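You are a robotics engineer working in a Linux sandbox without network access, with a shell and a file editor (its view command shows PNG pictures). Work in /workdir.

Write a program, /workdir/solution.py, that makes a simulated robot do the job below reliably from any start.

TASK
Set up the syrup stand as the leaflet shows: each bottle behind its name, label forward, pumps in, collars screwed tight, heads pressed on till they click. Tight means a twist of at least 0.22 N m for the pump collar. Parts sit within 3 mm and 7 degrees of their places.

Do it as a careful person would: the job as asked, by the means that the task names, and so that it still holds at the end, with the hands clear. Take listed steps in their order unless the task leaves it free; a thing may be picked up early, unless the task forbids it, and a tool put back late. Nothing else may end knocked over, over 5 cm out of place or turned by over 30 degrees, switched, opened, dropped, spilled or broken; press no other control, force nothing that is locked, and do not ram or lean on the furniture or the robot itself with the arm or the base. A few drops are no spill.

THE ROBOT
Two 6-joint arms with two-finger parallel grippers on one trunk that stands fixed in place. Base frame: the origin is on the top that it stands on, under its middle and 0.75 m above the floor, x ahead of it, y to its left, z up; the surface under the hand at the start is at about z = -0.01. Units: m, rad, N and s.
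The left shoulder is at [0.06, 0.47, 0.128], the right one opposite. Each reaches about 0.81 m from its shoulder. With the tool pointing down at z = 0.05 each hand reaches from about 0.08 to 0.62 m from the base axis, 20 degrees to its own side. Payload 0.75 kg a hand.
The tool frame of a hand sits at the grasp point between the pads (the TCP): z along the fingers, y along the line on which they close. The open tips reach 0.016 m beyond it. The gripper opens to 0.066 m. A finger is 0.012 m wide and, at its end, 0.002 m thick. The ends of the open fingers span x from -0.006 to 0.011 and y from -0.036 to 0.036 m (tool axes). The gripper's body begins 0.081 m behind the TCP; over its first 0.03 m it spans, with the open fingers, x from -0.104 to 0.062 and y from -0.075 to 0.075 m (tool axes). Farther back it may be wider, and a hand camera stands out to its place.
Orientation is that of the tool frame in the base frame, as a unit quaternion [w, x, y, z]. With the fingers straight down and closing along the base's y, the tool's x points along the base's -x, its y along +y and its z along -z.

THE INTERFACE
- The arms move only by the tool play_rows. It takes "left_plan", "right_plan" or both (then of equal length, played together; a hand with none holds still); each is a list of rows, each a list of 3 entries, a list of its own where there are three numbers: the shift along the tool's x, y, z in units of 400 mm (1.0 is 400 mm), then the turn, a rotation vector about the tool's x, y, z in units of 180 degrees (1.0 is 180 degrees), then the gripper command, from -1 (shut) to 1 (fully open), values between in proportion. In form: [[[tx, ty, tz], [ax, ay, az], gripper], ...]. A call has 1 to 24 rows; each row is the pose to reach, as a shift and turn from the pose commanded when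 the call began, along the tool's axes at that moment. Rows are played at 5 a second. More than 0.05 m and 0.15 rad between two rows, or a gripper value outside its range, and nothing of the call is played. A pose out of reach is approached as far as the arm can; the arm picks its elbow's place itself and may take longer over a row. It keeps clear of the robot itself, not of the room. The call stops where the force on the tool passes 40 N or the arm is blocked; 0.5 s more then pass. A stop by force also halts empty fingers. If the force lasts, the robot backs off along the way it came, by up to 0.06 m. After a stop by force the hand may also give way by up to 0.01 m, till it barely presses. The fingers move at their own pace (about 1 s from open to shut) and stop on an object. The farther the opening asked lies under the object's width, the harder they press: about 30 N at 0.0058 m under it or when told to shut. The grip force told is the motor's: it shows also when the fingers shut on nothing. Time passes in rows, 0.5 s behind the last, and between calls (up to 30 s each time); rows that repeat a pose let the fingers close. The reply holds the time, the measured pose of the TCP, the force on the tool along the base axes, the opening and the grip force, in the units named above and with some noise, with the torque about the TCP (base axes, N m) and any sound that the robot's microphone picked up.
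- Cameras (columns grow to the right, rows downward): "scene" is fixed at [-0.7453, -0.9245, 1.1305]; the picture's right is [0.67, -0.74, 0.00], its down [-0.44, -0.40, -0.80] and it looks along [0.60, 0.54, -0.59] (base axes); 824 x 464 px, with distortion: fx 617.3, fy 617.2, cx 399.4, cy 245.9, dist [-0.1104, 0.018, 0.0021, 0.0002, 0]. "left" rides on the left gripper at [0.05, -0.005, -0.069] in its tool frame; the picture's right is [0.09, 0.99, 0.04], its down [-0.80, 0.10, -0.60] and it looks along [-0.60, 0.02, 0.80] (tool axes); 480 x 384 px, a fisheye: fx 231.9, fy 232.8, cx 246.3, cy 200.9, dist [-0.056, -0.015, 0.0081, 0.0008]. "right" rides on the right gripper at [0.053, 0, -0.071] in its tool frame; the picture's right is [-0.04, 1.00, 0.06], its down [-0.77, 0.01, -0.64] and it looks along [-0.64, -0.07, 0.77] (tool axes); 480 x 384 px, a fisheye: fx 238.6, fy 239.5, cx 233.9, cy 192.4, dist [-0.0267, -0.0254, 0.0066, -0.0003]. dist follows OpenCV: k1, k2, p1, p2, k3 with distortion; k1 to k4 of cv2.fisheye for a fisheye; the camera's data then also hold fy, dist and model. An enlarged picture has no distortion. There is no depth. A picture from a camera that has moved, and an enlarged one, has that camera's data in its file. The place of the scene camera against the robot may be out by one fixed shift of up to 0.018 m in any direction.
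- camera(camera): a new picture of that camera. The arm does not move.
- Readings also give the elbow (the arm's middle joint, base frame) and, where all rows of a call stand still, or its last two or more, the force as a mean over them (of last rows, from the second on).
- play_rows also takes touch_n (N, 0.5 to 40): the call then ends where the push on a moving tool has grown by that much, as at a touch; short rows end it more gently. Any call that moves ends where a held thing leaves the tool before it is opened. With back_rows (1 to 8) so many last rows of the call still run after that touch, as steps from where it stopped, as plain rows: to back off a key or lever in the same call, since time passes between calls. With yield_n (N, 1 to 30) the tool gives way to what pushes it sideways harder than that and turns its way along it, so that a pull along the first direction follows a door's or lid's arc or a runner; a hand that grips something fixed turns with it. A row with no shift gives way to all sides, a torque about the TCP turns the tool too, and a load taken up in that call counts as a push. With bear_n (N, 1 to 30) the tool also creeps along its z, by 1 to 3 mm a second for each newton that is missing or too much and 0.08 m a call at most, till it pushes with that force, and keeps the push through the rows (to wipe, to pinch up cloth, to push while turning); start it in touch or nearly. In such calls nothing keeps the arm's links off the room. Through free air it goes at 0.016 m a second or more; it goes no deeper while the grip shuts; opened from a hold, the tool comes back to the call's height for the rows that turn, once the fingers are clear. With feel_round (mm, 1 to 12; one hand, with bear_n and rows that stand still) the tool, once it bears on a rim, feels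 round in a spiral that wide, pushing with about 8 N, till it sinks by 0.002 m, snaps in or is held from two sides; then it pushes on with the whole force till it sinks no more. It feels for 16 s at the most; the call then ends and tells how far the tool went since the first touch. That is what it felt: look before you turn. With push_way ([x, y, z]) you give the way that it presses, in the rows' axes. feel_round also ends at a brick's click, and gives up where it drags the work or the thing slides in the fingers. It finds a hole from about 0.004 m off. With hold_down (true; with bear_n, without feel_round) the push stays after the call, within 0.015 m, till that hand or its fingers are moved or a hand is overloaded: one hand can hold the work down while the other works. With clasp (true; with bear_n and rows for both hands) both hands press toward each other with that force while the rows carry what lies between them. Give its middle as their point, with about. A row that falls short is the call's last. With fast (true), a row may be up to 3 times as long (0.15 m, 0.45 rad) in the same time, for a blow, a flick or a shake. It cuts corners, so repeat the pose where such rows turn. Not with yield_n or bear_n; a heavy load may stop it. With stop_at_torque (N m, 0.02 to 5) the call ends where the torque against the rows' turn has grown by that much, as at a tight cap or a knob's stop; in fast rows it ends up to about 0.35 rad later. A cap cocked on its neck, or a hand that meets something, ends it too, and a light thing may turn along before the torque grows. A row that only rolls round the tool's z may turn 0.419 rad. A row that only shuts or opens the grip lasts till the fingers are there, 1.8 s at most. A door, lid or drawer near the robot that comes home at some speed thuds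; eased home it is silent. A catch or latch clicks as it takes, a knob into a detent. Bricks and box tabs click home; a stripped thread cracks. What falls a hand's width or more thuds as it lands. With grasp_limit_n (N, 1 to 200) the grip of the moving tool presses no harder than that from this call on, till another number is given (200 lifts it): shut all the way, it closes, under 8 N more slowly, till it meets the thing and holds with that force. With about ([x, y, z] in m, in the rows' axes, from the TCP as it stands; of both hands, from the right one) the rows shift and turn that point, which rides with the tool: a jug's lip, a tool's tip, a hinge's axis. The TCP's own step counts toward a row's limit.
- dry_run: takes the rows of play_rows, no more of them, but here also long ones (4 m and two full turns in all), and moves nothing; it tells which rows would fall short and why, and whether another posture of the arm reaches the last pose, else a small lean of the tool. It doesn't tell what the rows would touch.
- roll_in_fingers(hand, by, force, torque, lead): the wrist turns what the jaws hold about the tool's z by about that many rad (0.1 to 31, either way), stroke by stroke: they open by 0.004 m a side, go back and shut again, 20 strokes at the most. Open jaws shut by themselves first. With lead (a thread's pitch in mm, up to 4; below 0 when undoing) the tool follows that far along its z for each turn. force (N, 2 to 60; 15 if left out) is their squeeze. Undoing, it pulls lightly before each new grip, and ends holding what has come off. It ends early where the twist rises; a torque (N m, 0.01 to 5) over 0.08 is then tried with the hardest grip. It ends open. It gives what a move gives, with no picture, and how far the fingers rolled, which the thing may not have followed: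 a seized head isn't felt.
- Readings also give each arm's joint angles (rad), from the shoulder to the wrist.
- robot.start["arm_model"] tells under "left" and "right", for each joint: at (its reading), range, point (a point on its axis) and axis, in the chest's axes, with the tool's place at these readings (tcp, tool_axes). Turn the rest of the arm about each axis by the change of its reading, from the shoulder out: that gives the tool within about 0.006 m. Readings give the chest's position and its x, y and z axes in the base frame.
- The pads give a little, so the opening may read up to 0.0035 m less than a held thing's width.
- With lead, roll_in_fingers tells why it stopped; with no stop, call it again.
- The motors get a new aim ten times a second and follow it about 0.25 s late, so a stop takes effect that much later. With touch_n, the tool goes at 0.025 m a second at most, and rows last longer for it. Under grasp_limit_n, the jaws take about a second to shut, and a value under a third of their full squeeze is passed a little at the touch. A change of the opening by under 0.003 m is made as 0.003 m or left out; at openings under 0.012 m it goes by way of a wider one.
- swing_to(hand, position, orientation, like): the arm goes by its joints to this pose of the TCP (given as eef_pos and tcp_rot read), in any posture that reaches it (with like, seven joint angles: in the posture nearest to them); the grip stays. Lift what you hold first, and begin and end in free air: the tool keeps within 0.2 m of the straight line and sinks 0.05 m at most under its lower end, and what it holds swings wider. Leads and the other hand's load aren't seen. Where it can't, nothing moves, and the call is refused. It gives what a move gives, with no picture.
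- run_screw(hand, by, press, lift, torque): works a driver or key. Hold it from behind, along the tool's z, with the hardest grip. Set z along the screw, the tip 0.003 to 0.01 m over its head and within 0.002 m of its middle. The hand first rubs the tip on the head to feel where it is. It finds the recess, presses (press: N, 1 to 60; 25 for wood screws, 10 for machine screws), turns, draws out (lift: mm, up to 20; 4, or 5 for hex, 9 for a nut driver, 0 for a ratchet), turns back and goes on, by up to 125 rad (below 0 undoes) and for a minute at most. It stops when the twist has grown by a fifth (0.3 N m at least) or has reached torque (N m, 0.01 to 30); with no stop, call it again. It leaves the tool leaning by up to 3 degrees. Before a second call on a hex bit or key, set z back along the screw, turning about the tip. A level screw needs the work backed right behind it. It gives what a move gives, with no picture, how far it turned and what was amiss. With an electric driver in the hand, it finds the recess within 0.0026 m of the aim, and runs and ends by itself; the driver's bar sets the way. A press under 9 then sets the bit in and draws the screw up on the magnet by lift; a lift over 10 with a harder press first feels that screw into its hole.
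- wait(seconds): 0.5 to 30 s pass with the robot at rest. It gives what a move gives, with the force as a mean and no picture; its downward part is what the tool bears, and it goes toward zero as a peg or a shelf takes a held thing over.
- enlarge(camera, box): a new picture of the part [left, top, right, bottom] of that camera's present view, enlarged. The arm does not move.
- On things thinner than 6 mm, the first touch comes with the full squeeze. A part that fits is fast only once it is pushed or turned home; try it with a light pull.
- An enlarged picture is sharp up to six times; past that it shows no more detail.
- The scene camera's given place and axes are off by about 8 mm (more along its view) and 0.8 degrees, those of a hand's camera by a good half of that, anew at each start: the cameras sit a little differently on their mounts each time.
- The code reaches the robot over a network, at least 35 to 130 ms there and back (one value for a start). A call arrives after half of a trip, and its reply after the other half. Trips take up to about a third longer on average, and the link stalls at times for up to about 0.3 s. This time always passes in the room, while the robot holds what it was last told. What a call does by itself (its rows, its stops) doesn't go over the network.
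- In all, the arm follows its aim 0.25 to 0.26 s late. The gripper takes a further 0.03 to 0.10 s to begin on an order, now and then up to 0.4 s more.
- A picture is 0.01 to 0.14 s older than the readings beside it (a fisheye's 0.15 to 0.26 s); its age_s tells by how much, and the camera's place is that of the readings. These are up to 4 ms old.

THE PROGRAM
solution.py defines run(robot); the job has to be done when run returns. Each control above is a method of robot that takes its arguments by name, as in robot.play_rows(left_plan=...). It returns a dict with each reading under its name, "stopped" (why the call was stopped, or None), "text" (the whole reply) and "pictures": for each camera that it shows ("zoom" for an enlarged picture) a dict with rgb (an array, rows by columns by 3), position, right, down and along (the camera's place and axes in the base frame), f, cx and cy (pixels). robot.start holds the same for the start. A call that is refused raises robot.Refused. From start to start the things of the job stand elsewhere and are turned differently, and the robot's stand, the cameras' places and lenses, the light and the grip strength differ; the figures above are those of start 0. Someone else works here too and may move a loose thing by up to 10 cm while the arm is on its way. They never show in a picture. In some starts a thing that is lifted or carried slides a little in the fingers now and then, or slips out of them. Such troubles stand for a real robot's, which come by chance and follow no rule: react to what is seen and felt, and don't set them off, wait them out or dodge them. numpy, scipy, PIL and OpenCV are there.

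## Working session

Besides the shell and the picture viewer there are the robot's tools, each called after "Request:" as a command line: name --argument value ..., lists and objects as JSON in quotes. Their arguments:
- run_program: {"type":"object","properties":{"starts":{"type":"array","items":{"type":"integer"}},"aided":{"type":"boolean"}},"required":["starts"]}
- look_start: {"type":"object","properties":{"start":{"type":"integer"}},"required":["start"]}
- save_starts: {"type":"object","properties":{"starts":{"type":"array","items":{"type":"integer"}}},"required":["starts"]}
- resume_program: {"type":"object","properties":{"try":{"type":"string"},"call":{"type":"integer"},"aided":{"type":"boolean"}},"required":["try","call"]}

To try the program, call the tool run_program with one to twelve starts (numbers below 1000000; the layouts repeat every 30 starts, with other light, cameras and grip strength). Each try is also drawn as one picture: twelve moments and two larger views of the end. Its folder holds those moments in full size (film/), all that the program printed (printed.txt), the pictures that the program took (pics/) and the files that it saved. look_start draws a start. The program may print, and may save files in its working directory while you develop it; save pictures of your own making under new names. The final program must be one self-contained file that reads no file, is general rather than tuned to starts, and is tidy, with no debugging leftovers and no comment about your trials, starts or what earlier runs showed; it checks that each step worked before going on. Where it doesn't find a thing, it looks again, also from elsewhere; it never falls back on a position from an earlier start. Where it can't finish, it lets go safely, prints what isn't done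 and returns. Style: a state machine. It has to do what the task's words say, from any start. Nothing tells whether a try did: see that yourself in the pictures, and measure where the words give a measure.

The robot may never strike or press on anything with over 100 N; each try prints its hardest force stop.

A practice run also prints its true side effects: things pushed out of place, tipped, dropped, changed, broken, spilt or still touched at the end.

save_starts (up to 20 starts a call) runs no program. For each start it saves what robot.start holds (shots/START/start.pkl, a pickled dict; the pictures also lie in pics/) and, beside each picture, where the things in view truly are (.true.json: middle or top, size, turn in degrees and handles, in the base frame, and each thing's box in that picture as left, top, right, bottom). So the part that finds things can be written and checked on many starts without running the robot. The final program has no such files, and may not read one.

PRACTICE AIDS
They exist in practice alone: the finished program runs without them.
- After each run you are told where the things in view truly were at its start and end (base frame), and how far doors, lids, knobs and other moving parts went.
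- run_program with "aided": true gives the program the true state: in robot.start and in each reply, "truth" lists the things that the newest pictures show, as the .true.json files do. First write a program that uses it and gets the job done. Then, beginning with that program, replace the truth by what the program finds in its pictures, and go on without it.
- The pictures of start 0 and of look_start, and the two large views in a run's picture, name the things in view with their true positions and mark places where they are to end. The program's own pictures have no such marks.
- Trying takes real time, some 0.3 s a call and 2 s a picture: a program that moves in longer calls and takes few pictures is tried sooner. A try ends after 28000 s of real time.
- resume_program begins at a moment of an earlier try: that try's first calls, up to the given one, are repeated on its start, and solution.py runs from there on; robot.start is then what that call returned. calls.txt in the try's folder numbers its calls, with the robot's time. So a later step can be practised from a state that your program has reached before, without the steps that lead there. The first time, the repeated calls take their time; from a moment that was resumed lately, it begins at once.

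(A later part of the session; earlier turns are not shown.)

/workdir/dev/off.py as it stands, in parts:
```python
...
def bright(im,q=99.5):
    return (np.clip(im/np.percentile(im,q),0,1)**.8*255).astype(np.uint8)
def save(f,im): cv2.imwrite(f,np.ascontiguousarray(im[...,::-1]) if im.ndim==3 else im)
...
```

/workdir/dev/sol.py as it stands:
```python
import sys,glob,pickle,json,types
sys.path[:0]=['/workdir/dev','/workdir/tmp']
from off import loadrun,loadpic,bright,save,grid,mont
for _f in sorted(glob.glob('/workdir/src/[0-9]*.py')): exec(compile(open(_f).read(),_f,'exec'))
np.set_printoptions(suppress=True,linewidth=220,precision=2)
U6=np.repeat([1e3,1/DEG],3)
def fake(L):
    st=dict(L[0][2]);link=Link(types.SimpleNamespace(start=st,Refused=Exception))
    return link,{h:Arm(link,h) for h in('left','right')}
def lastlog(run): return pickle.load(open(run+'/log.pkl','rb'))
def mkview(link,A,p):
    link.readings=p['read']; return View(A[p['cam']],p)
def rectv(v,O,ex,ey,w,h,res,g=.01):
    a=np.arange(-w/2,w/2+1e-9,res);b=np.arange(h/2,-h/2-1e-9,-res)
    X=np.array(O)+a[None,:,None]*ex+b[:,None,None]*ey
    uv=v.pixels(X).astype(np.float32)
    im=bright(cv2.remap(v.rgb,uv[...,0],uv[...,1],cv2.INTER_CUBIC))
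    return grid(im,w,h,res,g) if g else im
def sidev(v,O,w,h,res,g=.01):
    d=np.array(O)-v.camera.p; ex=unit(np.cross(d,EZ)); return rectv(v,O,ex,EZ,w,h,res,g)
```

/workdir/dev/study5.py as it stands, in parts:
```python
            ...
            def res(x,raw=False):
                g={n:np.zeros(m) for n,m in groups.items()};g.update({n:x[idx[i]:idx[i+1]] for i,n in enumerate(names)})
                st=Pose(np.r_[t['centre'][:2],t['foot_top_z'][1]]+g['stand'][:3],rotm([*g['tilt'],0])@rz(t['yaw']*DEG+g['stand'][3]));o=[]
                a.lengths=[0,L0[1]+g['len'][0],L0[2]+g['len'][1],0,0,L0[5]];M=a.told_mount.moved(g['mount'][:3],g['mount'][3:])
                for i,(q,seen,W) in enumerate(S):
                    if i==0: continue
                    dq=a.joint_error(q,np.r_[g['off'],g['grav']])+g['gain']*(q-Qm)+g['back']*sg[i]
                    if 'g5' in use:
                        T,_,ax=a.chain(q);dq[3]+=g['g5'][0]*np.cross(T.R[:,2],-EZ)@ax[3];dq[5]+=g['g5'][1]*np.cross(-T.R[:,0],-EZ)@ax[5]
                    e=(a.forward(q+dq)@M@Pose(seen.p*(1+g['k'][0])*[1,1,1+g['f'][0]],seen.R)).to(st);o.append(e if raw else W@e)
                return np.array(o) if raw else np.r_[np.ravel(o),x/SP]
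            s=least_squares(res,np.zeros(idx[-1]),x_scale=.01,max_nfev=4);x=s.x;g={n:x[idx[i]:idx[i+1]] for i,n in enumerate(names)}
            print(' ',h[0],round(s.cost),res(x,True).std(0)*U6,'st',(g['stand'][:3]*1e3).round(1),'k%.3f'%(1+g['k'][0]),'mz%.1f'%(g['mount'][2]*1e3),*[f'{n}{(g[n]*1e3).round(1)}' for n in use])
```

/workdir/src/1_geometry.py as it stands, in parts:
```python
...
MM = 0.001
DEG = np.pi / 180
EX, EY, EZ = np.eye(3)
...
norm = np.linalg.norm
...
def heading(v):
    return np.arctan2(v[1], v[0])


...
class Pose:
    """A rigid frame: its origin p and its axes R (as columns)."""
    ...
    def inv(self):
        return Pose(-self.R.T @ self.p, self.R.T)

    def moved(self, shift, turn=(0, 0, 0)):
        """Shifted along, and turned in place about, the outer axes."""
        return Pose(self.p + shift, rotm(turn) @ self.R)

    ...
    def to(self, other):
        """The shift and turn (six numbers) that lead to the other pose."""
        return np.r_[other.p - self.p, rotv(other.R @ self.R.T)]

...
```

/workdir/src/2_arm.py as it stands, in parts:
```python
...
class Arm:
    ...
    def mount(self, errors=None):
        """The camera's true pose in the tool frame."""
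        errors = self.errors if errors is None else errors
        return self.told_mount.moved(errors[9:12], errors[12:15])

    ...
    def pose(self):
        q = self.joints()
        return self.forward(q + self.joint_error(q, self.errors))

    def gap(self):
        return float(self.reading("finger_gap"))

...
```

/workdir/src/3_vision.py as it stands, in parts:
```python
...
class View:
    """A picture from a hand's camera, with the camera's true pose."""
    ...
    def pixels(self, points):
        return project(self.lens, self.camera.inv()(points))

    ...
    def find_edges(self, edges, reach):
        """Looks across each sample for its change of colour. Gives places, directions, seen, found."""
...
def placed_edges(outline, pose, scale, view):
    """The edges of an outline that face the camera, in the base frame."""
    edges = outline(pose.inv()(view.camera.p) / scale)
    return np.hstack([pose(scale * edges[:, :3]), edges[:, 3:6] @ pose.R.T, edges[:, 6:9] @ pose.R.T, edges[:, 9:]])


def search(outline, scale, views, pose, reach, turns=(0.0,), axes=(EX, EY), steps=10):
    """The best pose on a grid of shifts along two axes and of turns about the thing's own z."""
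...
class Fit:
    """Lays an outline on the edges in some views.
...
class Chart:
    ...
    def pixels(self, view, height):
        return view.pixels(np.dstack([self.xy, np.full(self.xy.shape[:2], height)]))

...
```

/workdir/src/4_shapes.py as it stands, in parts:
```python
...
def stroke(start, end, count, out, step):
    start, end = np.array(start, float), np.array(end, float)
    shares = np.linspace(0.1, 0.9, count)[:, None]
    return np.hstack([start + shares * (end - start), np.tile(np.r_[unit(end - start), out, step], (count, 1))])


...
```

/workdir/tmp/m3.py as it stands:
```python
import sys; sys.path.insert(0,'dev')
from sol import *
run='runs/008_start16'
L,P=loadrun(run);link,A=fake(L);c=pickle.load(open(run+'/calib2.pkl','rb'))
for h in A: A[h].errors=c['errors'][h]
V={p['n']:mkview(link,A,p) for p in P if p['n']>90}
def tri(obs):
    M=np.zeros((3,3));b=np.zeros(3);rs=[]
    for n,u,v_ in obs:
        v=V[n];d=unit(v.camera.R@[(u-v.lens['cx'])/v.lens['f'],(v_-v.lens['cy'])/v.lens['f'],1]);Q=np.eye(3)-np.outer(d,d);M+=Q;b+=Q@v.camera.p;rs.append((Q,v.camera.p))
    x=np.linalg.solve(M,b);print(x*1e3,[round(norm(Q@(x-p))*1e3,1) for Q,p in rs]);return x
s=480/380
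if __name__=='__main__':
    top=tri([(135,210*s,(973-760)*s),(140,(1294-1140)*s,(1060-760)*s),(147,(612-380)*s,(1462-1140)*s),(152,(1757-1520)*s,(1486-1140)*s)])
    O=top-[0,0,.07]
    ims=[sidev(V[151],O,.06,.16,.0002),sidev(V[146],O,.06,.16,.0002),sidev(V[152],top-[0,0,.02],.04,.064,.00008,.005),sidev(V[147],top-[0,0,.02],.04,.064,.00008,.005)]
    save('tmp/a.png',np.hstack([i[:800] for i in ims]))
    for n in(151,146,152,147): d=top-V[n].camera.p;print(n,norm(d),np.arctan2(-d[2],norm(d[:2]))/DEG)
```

View /workdir/tmp/a.png

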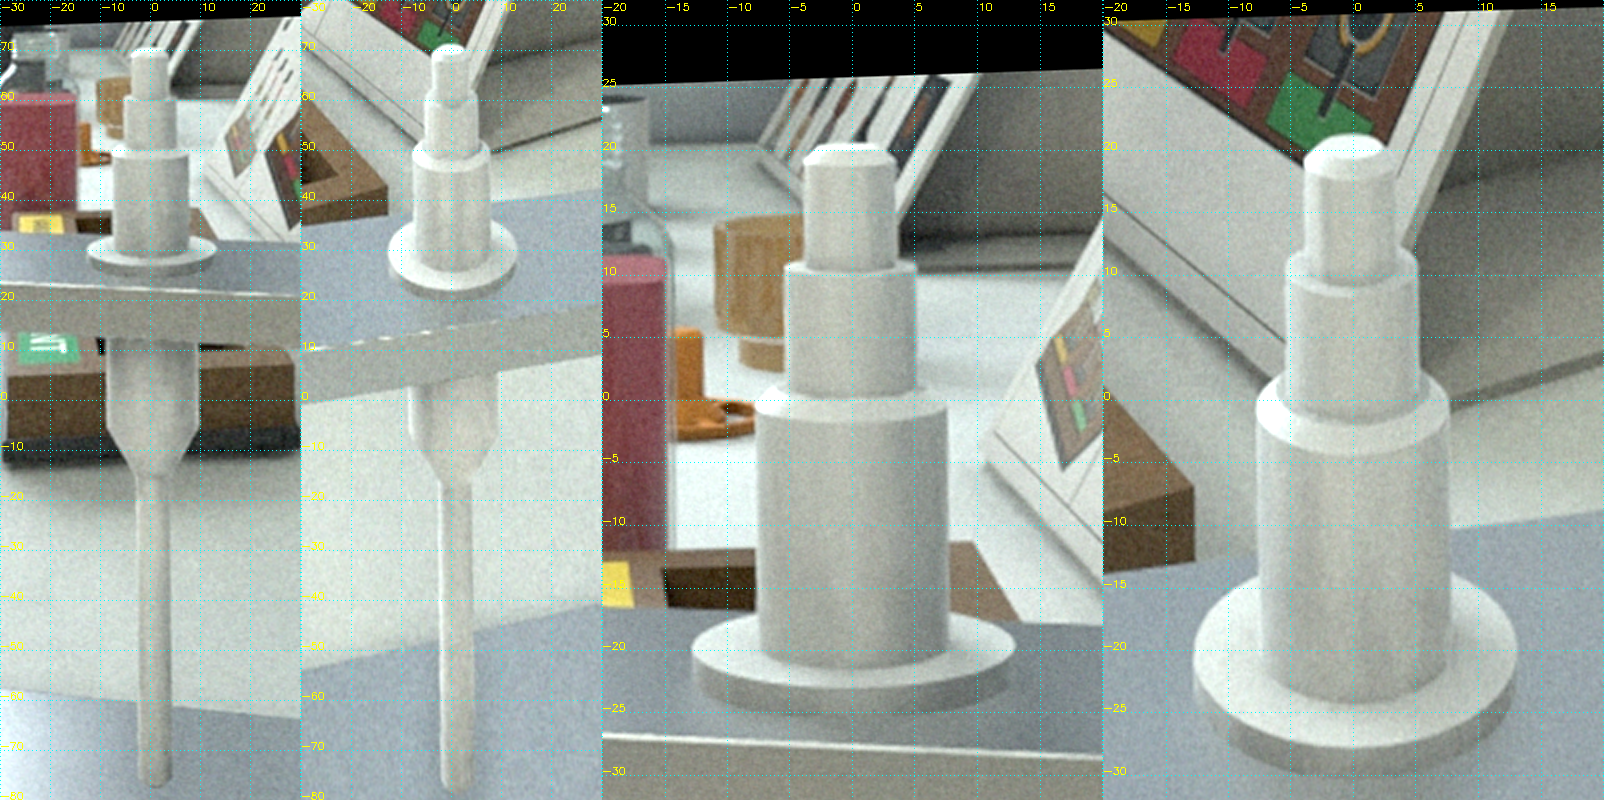

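```bash
cd /workdir && sed -i 's/if i==0: continue/if i<2: continue/' dev/study5.py && cd dev && time python3 study5.py ../runs/008_start16 ../runs/009_start18 ../runs/009_start27 ../runs/010_start20 2>&1 | cut -c1-260
```

```text
../runs/008_start16 [0.417, 0.025, 0.015] [0.246, 0.102, 0.031] -91.0 [-0.001, 0.03] [411.64  23.58  33.86] 1.0097008471271438
  l 15064 [4.37 4.41 5.42 0.63 0.6  0.51] st [-0.3 -2.6 -2.5] k1.000 mz-1.9 grav[-3.2  2.   5.3]
  l 12897 [4.5  4.49 5.6  0.58 0.6  0.5 ] st [-0.3 -1.6 -3.4] k1.000 mz-1.8 grav[-2.7  2.5  5.4] tilt[13.  -8.9]
  l 14563 [4.61 4.01 5.32 0.6  0.67 0.51] st [ 0.5 -3.7 -1.1] k1.000 mz-2.2 grav[-2.6  1.2  4. ] gain[-4.7 -0.9  0.9  5.5 -1.1 -1.9]
  l 12953 [4.4  4.23 5.01 0.62 0.78 0.59] st [-1.2 -4.  -1.9] k1.000 mz-2.1 grav[-3.3  2.   4.6] back[  1.    2.6   1.2   4.7  -1.8 -16.7]
  l 14835 [4.4  4.13 5.44 0.65 0.58 0.52] st [-2.3 -0.4 -1.9] k0.999 mz-2.4 grav[-4.   1.8  5. ] len[-0.7 -3.7]
  l 15066 [4.37 4.42 5.41 0.63 0.6  0.51] st [-0.3 -2.6 -2.5] k1.000 mz-1.8 grav[-3.2  2.   5.3] f[-0.6]
  l 14853 [4.41 4.38 5.34 0.61 0.63 0.51] st [-0.2 -2.8 -1.9] k1.000 mz-2.1 grav[-3.3  1.9  5.1] g5[-3.8 -3.3]
  l 10923 [4.35 4.02 5.13 0.58 0.78 0.6 ] st [-2.4 -1.6 -2.2] k0.999 mz-2.6 grav[-2.6  0.9  4.1] g5[-1.2 -2.2] tilt[11.1 -8.9] len[-2.9 -3.3] f[-1.] back[  2.5   2.3   1.3   3.6  -1.2 -15.2] gain[-4.9 -1.5  2.1  3.2 -1.  -1.7]
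  r 52 [0.17 0.34 0.3  0.11 0.13 0.07] st [-1.1  1.3  1. ] k1.010 mz-2.3 grav[-0.1 -1.6  1.5]
  r 33 [0.15 0.32 0.22 0.08 0.09 0.07] st [-7.1  4.4 -1.5] k1.012 mz-3.7 grav[ 0.6 -0.1  0.3] tilt[-5.7  1.5]
  r 34 [0.15 0.36 0.21 0.09 0.09 0.06] st [-4.8  2.6  3.2] k1.010 mz-4.6 grav[ 0.8 -6.4 -1.5] gain[-0.3 -2.1 -1.3  3.2 -1.  -0.1]
  r 40 [0.17 0.26 0.33 0.09 0.11 0.06] st [-3.6  2.9  1.3] k1.011 mz-2.7 grav[0.3 6.9 3.2] back[ 0.4  0.  -0.2  1.   0.6 -0.8]
  r 51 [0.17 0.3  0.3  0.1  0.12 0.07] st [-1.8  1.5  0.8] k1.009 mz-2.2 grav[ 1.3 -4.5  2.7] len[-0.4  0.4]
  r 50 [0.17 0.35 0.29 0.11 0.13 0.07] st [-1.7  1.7  1. ] k1.013 mz-1.7 grav[-0.4 -2.5  1.8] f[-5.2]
  r 36 [0.18 0.39 0.19 0.09 0.09 0.06] st [-2.9  1.8  2.9] k1.012 mz-4.8 grav[-0.4 -5.  -0.3] g5[-3.8 -0.5]
  r 21 [0.14 0.2  0.21 0.06 0.06 0.04] st [-7.9  3.3  3.2] k1.009 mz-5.7 grav[-1.1  6.3  3.8] g5[-2.2  4. ] tilt[-0.9 -1.9] len[-1.1  0.2] f[2.3] back[ 0.4 -0.2 -0.6  0.9  0.5 -1.4] gain[ 0.8  2.6 -0.5  2.   0.1 -0.6]
Traceback (most recent call last):
  File "/workdir/dev/study5.py", line 3, in <module>
    L=lastlog(run);link,A=fake(L);c=pickle.load(open(run+'/calib.pkl','rb'))
                                                ~~~~^^^^^^^^^^^^^^^^^^^^^^^
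FileNotFoundError: [Errno 2] No such file or directory: '../runs/009_start18/calib.pkl'
real	0m3.741s
user	0m3.841s
sys	0m0.067s
```

```bash
cd /workdir && sed -i 's/x_scale=.01,max_nfev=4/x_scale=1,max_nfev=6/' dev/study5.py && cd dev && time python3 study5.py ../runs/008_start16 ../runs/010_start20 2>&1 | cut -c1-290
```

```text
../runs/008_start16 [0.417, 0.025, 0.015] [0.246, 0.102, 0.031] -91.0 [-0.001, 0.03] [411.64  23.58  33.86] 1.0097008471271438
  l 73 [0.21 0.27 0.25 0.13 0.18 0.07] st [-3.2 -5.5  0.7] k1.013 mz-5.6 grav[ 1.5  5.5 -2.3]
  l 40 [0.12 0.29 0.28 0.06 0.17 0.05] st [-3.  -4.  -1.8] k1.014 mz-6.6 grav[ 1.8 -0.1 -2.5] tilt[6.2 2.2]
  l 44 [0.14 0.29 0.24 0.08 0.19 0.05] st [-4.1 -4.6  3.6] k1.010 mz-7.7 grav[ 21.1 -17.7  -9.3] gain[ -1.4 -17.9  -3.9   3.7  -5.5  -0.1]
  l 67 [0.23 0.27 0.26 0.11 0.17 0.07] st [-3.5 -5.4  1.3] k1.012 mz-6.2 grav[ 0.7  3.4 -4.2] back[-0.2 -0.1 -0.3  0.6 -0.3 -1.5]
  l 73 [0.21 0.27 0.25 0.13 0.18 0.07] st [-3.5 -5.2  0.7] k1.012 mz-5.7 grav[ 1.6  5.4 -2.2] len[-0.2 -0.2]
  l 73 [0.21 0.27 0.25 0.12 0.18 0.07] st [-3.3 -5.5  0.7] k1.012 mz-5.7 grav[ 1.5  5.6 -2.3] f[0.8]
  l 56 [0.2  0.31 0.29 0.08 0.18 0.06] st [-4.  -5.3  2.6] k1.014 mz-7.6 grav[ 0.3 -2.1 -4. ] g5[-3.9 -0.1]
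  l 27 [0.08 0.19 0.15 0.04 0.17 0.05] st [-3.8 -3.3 -5.8] k1.008 mz-7.4 grav[13.9  2.9  1.7] g5[4.6 1.6] tilt[11.   6.6] len[-0.4  0.9] f[6.7] back[-0.6  0.3  0.4 -0.4  0.2 -1.4] gain[-2.4 -9.2 -4.   0.9 -0.4 -0.3]
  r 46 [0.14 0.33 0.28 0.11 0.12 0.07] st [-4.7  3.7  0.9] k1.011 mz-2.5 grav[ 0.4 -1.   1.8]
  r 29 [0.14 0.31 0.22 0.08 0.09 0.07] st [-4.1  2.2 -1.5] k1.014 mz-4.2 grav[1.2 0.7 0.4] tilt[-5.7  1.9]
  r 29 [0.12 0.36 0.21 0.08 0.09 0.05] st [-5.3  2.8  3.3] k1.012 mz-5.1 grav[ 1.  -6.3 -2.1] gain[-0.  -1.9 -1.3  3.5 -1.3 -0. ]
  r 35 [0.13 0.26 0.32 0.09 0.1  0.06] st [-4.6  3.5  1.3] k1.012 mz-3.0 grav[0.9 6.  3.3] back[ 0.4  0.1  0.1  1.   0.7 -0.2]
  r 45 [0.13 0.3  0.29 0.1  0.12 0.07] st [-5.6  3.1  0.9] k1.009 mz-2.7 grav[ 1.6 -3.3  2.8] len[-0.8 -0.1]
  r 44 [0.12 0.34 0.28 0.11 0.12 0.07] st [-4.6  3.6  0.9] k1.014 mz-1.9 grav[ 0.1 -2.   2. ] f[-5.7]
  r 31 [0.14 0.39 0.18 0.09 0.09 0.06] st [-5.1  3.3  3. ] k1.013 mz-5.4 grav[ 0.1 -4.5 -0.2] g5[-4.2 -0.5]
  r 16 [0.1  0.21 0.19 0.06 0.06 0.04] st [-5.2  2.5  3. ] k1.013 mz-5.9 grav[-2.2  7.6  3.5] g5[-2.6  3.8] tilt[-1.2 -1.5] len[-0.4  0.5] f[0.8] back[ 0.3 -0.1 -0.4  0.9  0.6 -0.2] gain[ 1.4  3.8 -0.2  1.6  0.3 -0.5]
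../runs/010_start20 [0.249, -0.033, 0.008] [0.25, 0.104, 0.031] -96.0 [-0.008, 0.024] [245.84 -35.62  24.15] 1.0305992287849912
  l 71 [0.14 0.19 0.18 0.07 0.12 0.03] st [0.8 0.8 1.3] k1.031 mz-4.0 grav[ 1.3  2.3 -0.3]
  l 62 [0.13 0.2  0.18 0.07 0.12 0.03] st [1.3 1.2 0.2] k1.031 mz-4.1 grav[ 0.8 -0.3 -0. ] tilt[2.2 0.9]
  l 62 [0.13 0.19 0.18 0.06 0.12 0.03] st [0.9 1.1 2. ] k1.031 mz-4.4 grav[-3.8 -0.9 -2.4] gain[ 1.3  3.   0.3  1.4 -0.7 -0.1]
  l 67 [0.12 0.19 0.18 0.07 0.12 0.03] st [0.4 0.9 1.6] k1.031 mz-4.2 grav[ 1.2  0.9 -0.7] back[ 0.2 -0.  -0.1  0.3 -0.1 -0.1]
  l 71 [0.14 0.19 0.18 0.07 0.12 0.03] st [0.2 2.3 1.6] k1.028 mz-4.4 grav[ 1.1  2.4 -0.4] len[-0.9 -0.9]
  l 71 [0.14 0.19 0.18 0.07 0.12 0.03] st [0.8 0.8 1.3] k1.031 mz-4.0 grav[ 1.3  2.3 -0.3] f[-0.2]
  l 66 [0.14 0.2  0.18 0.07 0.12 0.03] st [1.1 1.  1.8] k1.031 mz-4.5 grav[ 0.3 -0.8 -0.9] g5[-1.6 -0. ]
  l 57 [0.12 0.18 0.18 0.06 0.12 0.03] st [ 0.5  2.8 -0.8] k1.029 mz-4.3 grav[-2.4  3.2  2.1] g5[1.2 0.8] tilt[3.8 1.3] len[-1.  -0.7] f[-0.4] back[ 0.1 -0.1 -0.2  0.1 -0.1 -0.1] gain[ 0.4  4.1  1.  -0.4  1.4 -0.2]
  r 203 [0.27 0.3  0.34 0.11 0.15 0.07] st [-9.5 -1.9  1.2] k1.030 mz-7.1 grav[ 1.  -7.3  1.2]
  r 121 [0.24 0.26 0.32 0.07 0.17 0.04] st [-4.2 -3.5  2.4] k1.029 mz-6.4 grav[ 1.1 -1.3  0.6] tilt[4.9 3.1]
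  r 160 [0.25 0.27 0.34 0.08 0.13 0.07] st [-5.8 -3.9  0.2] k1.029 mz-5.9 grav[2.4 3.8 5.4] gain[-0.3  0.8 -0.8 -2.8  2.  -0.2]
  r 186 [0.25 0.29 0.33 0.1  0.15 0.07] st [-9.3 -2.2  1.3] k1.031 mz-7.4 grav[ 2.5 -5.3 -0.1] back[-0.1 -0.8 -0.7 -0.3 -0.5  0.2]
  r 195 [0.26 0.29 0.33 0.1  0.15 0.07] st [-10.   -5.1   1.7] k1.024 mz-8.0 grav[ 2.5 -7.8  2.1] len[-2.2 -1.5]
  r 203 [0.27 0.3  0.34 0.11 0.15 0.07] st [-9.6 -1.9  1.2] k1.031 mz-7.0 grav[ 0.9 -7.5  1.3] f[-0.7]
  r 172 [0.27 0.28 0.35 0.09 0.13 0.07] st [-5.1 -3.6 -0.1] k1.030 mz-5.9 grav[3.6 2.6 2.4] g5[ 3.3 -0.2]
  r 107 [0.22 0.23 0.32 0.07 0.16 0.04] st [-6.2 -4.6  2.5] k1.029 mz-7.5 grav[2.3 1.8 2.9] g5[6.2 0.3] tilt[4.9 3. ] len[-1.6 -1.1] f[-2.1] back[ 0.  -0.4 -0.2 -0.1 -0.3 -0.5] gain[ 0.1  2.3  2.5  5.4  3.5 -0.2]
real	0m17.742s
user	0m17.843s
sys	0m0.041s
```

```bash
cd /workdir && cat > tmp/m4.py <<'E'
exec(open('tmp/m3.py').read().split("if __name__")[0])
ims=[]
for p in P:
    if p['n'] in(175,189,200):
        link.readings=p['read'];T=A['left'].pose();v=V[p['n']]
        print(p['n'],T.inv()(v.camera.p))
        ex=T.R[:,0] if p['n']==175 else T.R[:,1]
        ims.append(rectv(v,T([0,0,-.1]),ex,-T.R[:,2],.3 if p['n']==175 else .22,.27,.0004,.02))
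save('tmp/a.png',np.hstack(ims))
b=tri([(93,(537-380)*s,221*s),(104,(1312-1140)*s,268*s),(110,167*s,(652-380)*s),(121,(940-760)*s,(660-380)*s)])
ims=[sidev(V[109],b-[0,0,.058],.07,.14,.000175),sidev(V[120],b-[0,0,.058],.08,.14,.000175),sidev(V[110],b-[0,0,.02],.056,.064,.00008,.005),rectv(V[93],b,EX,EY,.032,.064,.00008,.005)]
save('tmp/b.png',np.hstack([i[:800] for i in ims]))
for n in(109,120,93): d=b-V[n].camera.p;print(n,norm(d),np.arctan2(-d[2],norm(d[:2]))/DEG,heading(d)/DEG)
E
python3 tmp/m4.py
```

```text
175 [ 0.   -0.33 -0.08]
189 [ 0.33 -0.02 -0.08]
200 [-0.33  0.   -0.08]
[196.51 145.21 116.89] [np.float64(1.8), np.float64(0.9), np.float64(2.0), np.float64(1.1)]
109 0.2480524989587105 15.742936788976174 -67.31129253718157
120 0.2465158243335929 15.617143689905712 -32.70991624203135
93 0.1640631222380114 72.29853219784837 -70.6122567995293
```

View /workdir/tmp/a.png

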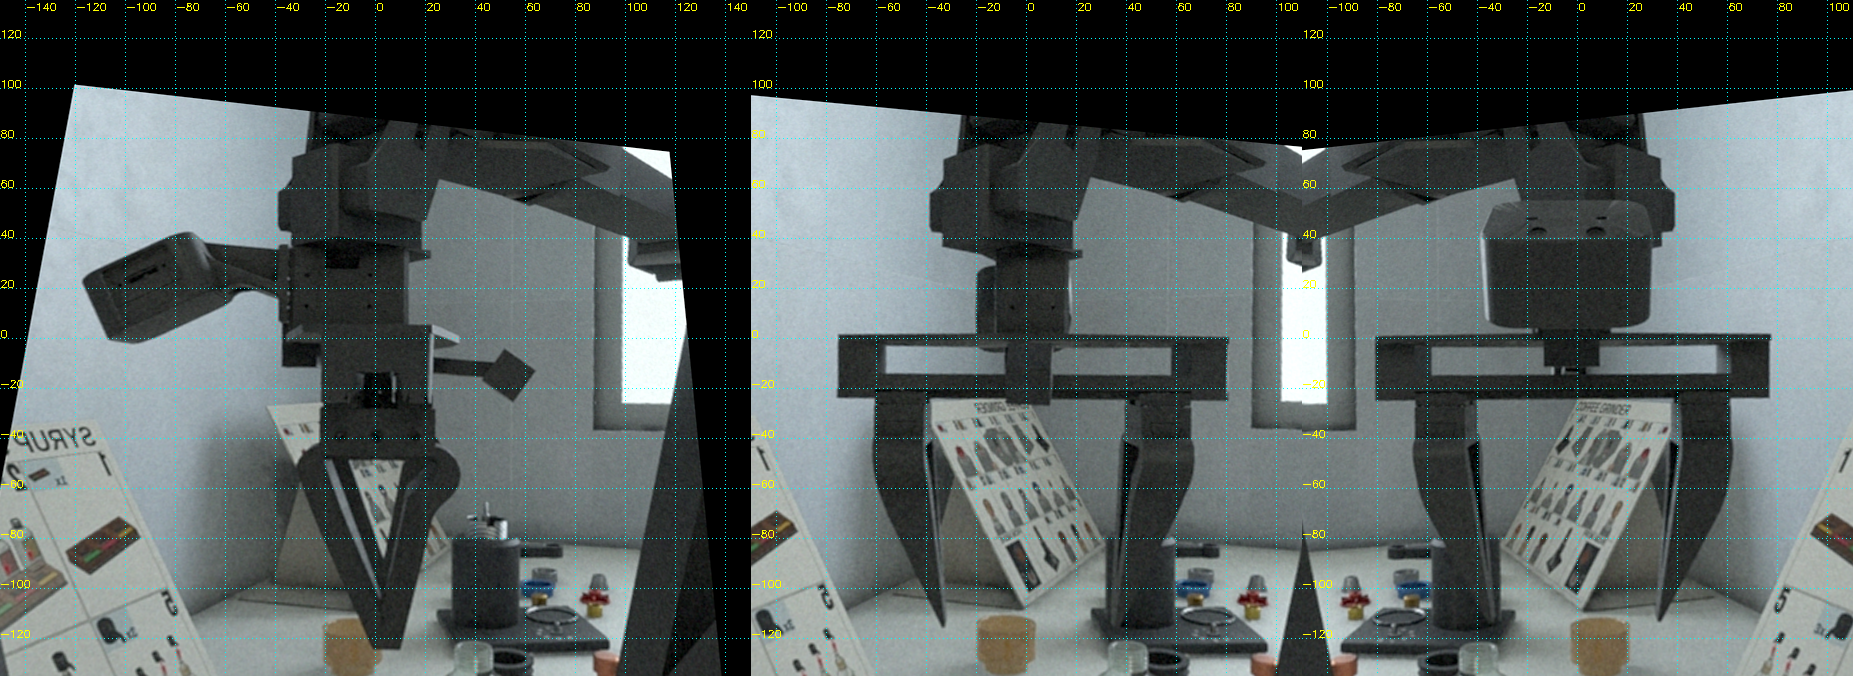

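View /workdir/tmp/b.png

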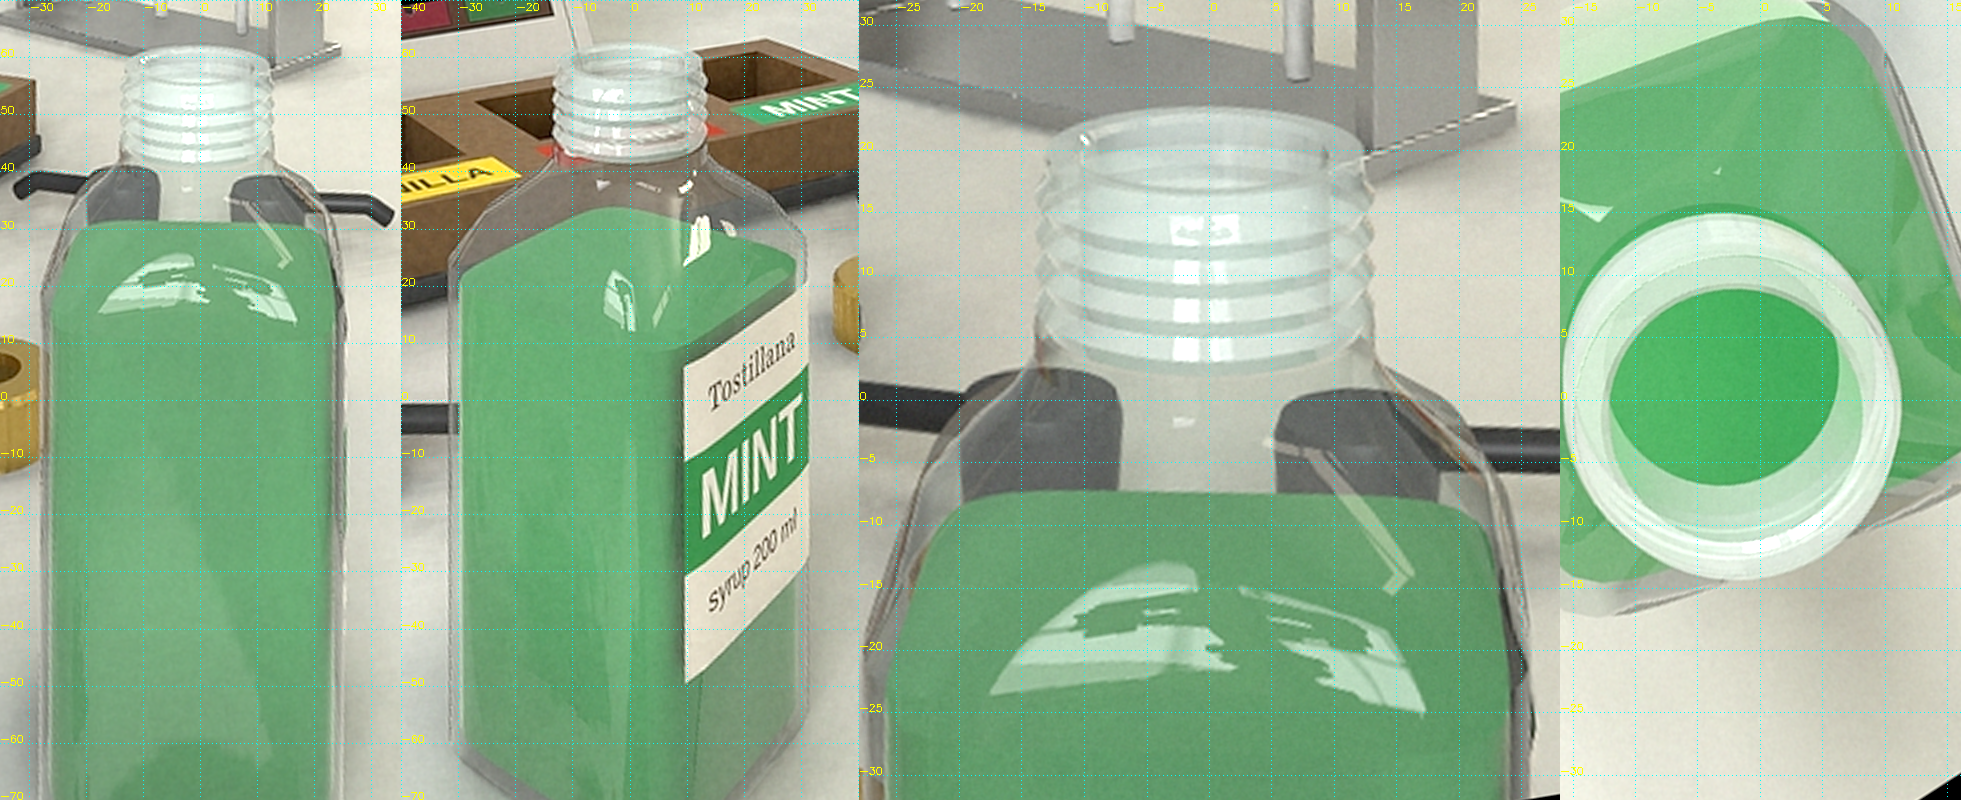

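```bash
cd /workdir
cat > tmp/m5.py <<'E'
exec(open('tmp/m3.py').read().split("if __name__")[0])
V[4]=mkview(link,A,P[0]);a=A['left'];G={p['n']:p['read']['left_finger_gap'] for p in P}
def fo(x,gap):
    out=[]
    for s in(-1,1):
        m=np.array([1,s,1])*MM;o=np.array([0,s*gap/2,0])
        pa=np.array([x[0],x[1],x[2]]);pb=np.array([x[3],x[4],x[2]])
        st=np.ones(3)*1.2
        out+=[stroke(o+m*(pa+[0,x[5],0]),o+m*(pa+[6.9,x[6],-30]),14,[0,s,.4],st),stroke(o+m*pa,o+m*pb,5,[0,-s,1],st),stroke(o+m*pb,o+m*(pb+[x[7],x[8],-50]),20,[-1,-s,.4],st)]
    return np.vstack(out)
x=np.array([9,0,15.5,-2,0,1.5,16,-21.7,3.5])
if __name__=='__main__':
  ns=[4,213,216];print([G[n] for n in ns])
  for n in ns: V[n].camera=a.mount()
  for reach in(9,5,3,2.5):
    M=[V[n].find_edges(fo(x,G[n]),reach) for n in ns]
    r=lambda x:np.concatenate([((m[0]-V[n].pixels(fo(x,G[n])[:,:3]))*m[1]).sum(1)[m[3]] for n,m in zip(ns,M)])
    s=least_squares(r,x,loss='cauchy',f_scale=reach/4);x=s.x;print(x,np.median(abs(s.fun)))
  ims=[]
  for n in ns:
    im=cv2.resize(bright(V[n].rgb),None,fx=3,fy=3,interpolation=cv2.INTER_CUBIC)
    for u in V[n].pixels(fo(x,G[n])[:,:3]): cv2.circle(im,tuple(((u+.5)*3-.5).round().astype(int).tolist()),1,(255,0,0),-1)
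    ims.append(im[400:1050,350:1100])
  save('tmp/a.png',np.hstack(ims));print(s.fun.round(1))
E
python3 tmp/m5.py
```

```text
[0.0661, 0.0255, 0.0]
[  9.35  -0.21  10.96   0.65  -1.12   1.14  12.3  -19.88   5.52] 1.0906844856017543
[  9.37  -1.27   9.35   0.92  -1.22   3.62  14.89 -21.25   6.08] 0.9505830433291489
[  9.19  -1.34   8.97   1.03  -1.11   4.45  15.8  -22.71   6.23] 0.7997909963665957
[  9.16  -1.32   8.57   1.54  -1.3    4.81  16.24 -23.51   6.53] 0.8097760336601549
[ 0.9  0.6  0.8  0.6  0.6  0.5  0.5  0.5  0.4  0.5  0.3  0.1  0.1  0.1 -0.  -0.2 -0.3 -0.2 -0.1 -0.  -0.1 -0.3 -0.3 -0.2 -0.4 -0.7 -0.7 -0.7 -0.8 -0.9 -0.9 -1.4 -1.4 -1.3 -1.5 -1.7 -1.6 -2.  -2.  -0.1 -0.2 -0.3 -0.4
 -0.3 -0.3 -0.2 -0.2 -0.2 -0.3 -0.6 -0.7 -0.5 -0.5  2.4  2.7  2.6  2.7  2.8  2.5  2.2  2.3  2.2  2.2  2.1  1.8  1.6  1.9  2.   1.6  1.3  2.1  0.9  0.9  0.7  0.8  0.3  0.4  0.1  1.   1.1  1.1  1.2  1.1  1.1  1.2  1.1
  1.1  1.   1.1  1.   1.   1.2 -3.2 -3.  -2.8 -2.7 -2.7 -2.5 -2.6 -2.4 -2.6 -2.5 -2.5 -2.6 -2.5 -2.6 -2.3 -2.5 -2.5 -2.5 -2.7 -1.5 -1.9 -0.2 -0.4 -0.3 -0.3 -0.6 -0.1 -0.4 -0.2 -0.5 -0.3 -0.5 -0.3 -0.5 -0.4  0.2  0.1
  0.1  0.2  0.   0.5  0.3  0.   0.3  0.5  0.   0.2  0.3  0.   0.1  0.3  0.   0.1  0.2 -0.   0.2 -0.1  0.1  0.  -0.   0.  -0.   0.1  0.1  0.2  0.1  0.2  0.2  0.3  0.2  0.3  0.3  0.3  0.3  2.  -3.5 -3.2 -1.7 -0.9  3.2
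 -2.3 -1.7 -1.5 -1.4 -1.3 -1.2 -1.  -0.9 -0.7 -0.5 -0.5 -0.4 -0.2 -0.2  0.   0.2  0.2 -1.6 -1.7 -1.7 -1.6 -1.6 -1.7 -1.6 -1.7 -1.6 -1.6 -1.6 -1.7 -1.6 -1.7 -0.2  0.2  1.5  2.6  0.5  0.4  0.8  1.2  1.3  1.4  1.5  1.8
  1.8  1.9  2.4  2.4  2.4  2.4  2.4  2.5  2.5  3.   3.1]
```

View /workdir/tmp/a.png

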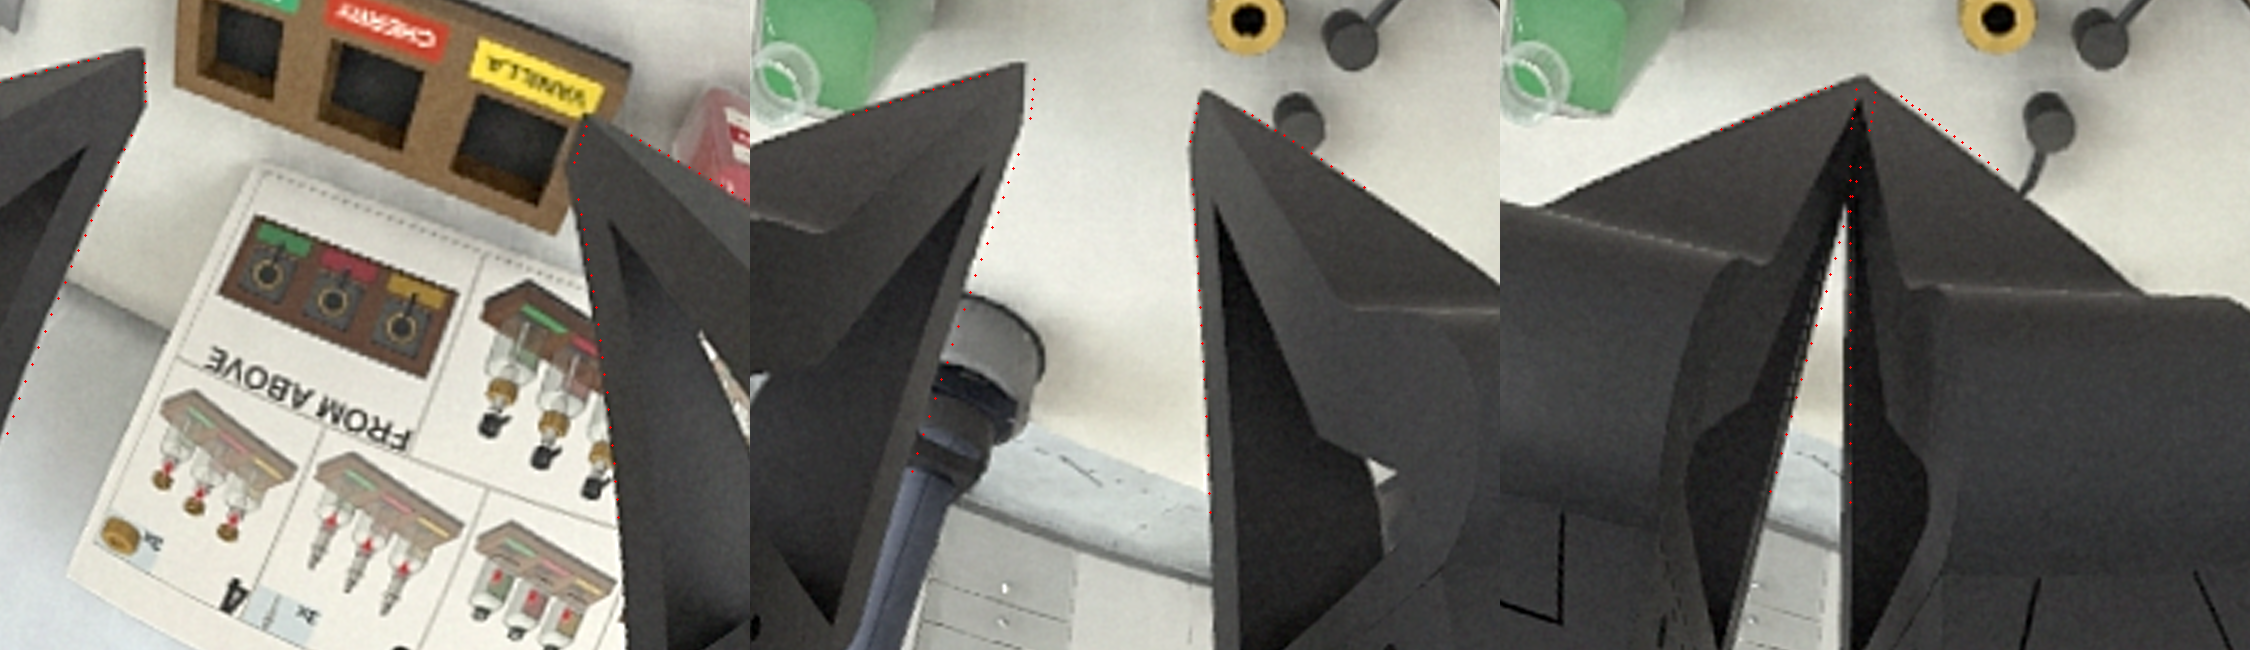

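```bash
cd /workdir && cat > tmp/m6.py <<'E'
exec(open('tmp/m5.py').read().split("\nif __name__")[0])
from scipy.sparse import lil_matrix
W=[]
for s_ in range(40):
    st=pickle.load(open(f'shots/{s_}/start.pkl','rb'));lk,AA=fake([(0,0,st)])
    for h in AA:
        v=View(AA[h],st['pictures'][h]);v.camera=AA[h].told_mount;W.append((v,AA[h].gap()))
print(np.mean([g for v,g in W]),np.std([g for v,g in W]))
sp=[.005]*3+[.008]*3
poses=[]
for v,g in W:
    ol=lambda eye:fo(x,.066)
    best=None
    for dz in(-.008,0,.008):
        p=search(ol,1,[v],Pose(dz*v.camera.R[:,2]),.012,axes=(v.camera.R[:,0],v.camera.R[:,1]),steps=6)
        f=Fit(ol,1,[v],p,[.02]*3+[.008]*3,reach=.004)
        if best is None or f.support>best.support: best=f
    poses.append(best.pose)
for it in range(8):
    F=[Fit(lambda eye:fo(x,.066),1,[v],Pose(p.p),[.02]*3+[.008]*3,reach=.002) for (v,g),p in zip(W,poses)];poses=[f.pose for f in F]
    good=[i for i,f in enumerate(F) if f.match>.7]
    M={i:W[i][0].find_edges(placed_edges(lambda e:fo(x,.066),poses[i],1,W[i][0]),2.5) for i in good}
    r=lambda x:np.concatenate([((m[0]-W[i][0].pixels(poses[i](fo(x,.066)[:,:3])))*m[1]).sum(1)[m[3]] for i,m in M.items()]+[[x[1]*50,x[4]*50]])
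    s=least_squares(r,x,loss='cauchy',f_scale=.6);x=s.x
    D=np.array([Pose().to(poses[i]) for i in good])*U6
    print(len(good),x,np.median(abs(s.fun)).round(2),D.mean(0),D.std(0))
    if it<7:
        m=D.mean(0);x[[0,3]]+=m[0];x[2]+=m[2];poses=[p.moved(-np.array([m[0],0,m[2]])*MM) for p in poses]
for n in[4,213,216]:
    V[n].camera=a.mount();f=Fit(lambda e:fo(x,G[n]),1,[V[n]],Pose(),[.02]*3+[.008]*3,reach=.004);print(n,f.match,Pose().to(f.pose)*U6)
p=[p for p in P if p['cam']=='right'][0];v=mkview(link,A,p);v.camera=A['right'].mount();f=Fit(lambda e:fo(x,.066),1,[v],Pose(),[.02]*3+[.008]*3,reach=.004);print('r',f.match,Pose().to(f.pose)*U6)
E
time python3 tmp/m6.py
```

```text
0.0659875 6.398241946035047e-05
1 [  9.03  -0.    20.64  -2.88  -0.    -3.22   8.84 -62.48  23.98] 0.18 [ 3.31  3.02 -3.02 -0.29  0.7   0.4 ] [0. 0. 0. 0. 0. 0.]
9 [ 11.97   0.    18.53   0.49   0.    -2.85   8.53 -34.25  12.  ] 0.27 [-2.76 -3.02 -1.63  0.22  0.09 -0.16] [3.25 2.55 5.   0.36 0.25 0.74]
44 [  7.71   1.65  23.02  -5.18   1.64  -6.03   4.52 -17.41   4.85] 0.21 [ 0.82 -1.41 -0.5  -0.04 -0.23  0.05] [3.32 2.57 4.19 0.34 0.24 0.52]
64 [  8.28   1.81  22.91  -4.51   1.82  -6.25   5.   -16.58   4.28] 0.12 [ 0.96 -1.12 -0.53  0.09  0.11  0.03] [3.75 2.66 4.82 0.2  0.18 0.5 ]
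65 [  9.02   1.91  22.6   -3.67   1.91  -5.89   5.34 -15.94   3.92] 0.12 [ 0.07 -1.08 -0.05  0.09  0.05  0.04] [3.63 2.65 4.79 0.2  0.18 0.49]
67 [  8.88   1.98  22.7   -3.66   1.97  -5.42   5.75 -15.43   3.64] 0.12 [-0.16 -1.2   0.17  0.1   0.02  0.03] [3.75 2.67 4.75 0.2  0.18 0.51]
66 [  8.53   1.98  22.89  -3.84   1.98  -4.85   6.29 -15.1    3.47] 0.12 [-0.17 -1.22 -0.14  0.1  -0.01  0.01] [3.57 2.64 4.71 0.21 0.19 0.48]
66 [  8.22   1.94  22.66  -3.95   1.94  -4.21   6.85 -14.96   3.4 ] 0.11 [-0.   -1.21 -0.02  0.11 -0.01  0.02] [3.57 2.63 4.67 0.21 0.19 0.46]
4 0.9102564102564102 [-0.7  -0.51 -3.76  0.19 -0.01  0.11]
213 0.8974358974358975 [-3.79 -0.54  4.84  0.15 -0.49  0.12]
216 0.32051282051282054 [-7.14 -0.69 10.4   0.08 -0.32 -0.11]
r 0.8974358974358975 [-0.54 -0.32 -3.23 -0.08 -0.06 -0.04]
real	0m24.948s
user	0m24.255s
sys	0m1.344s
```

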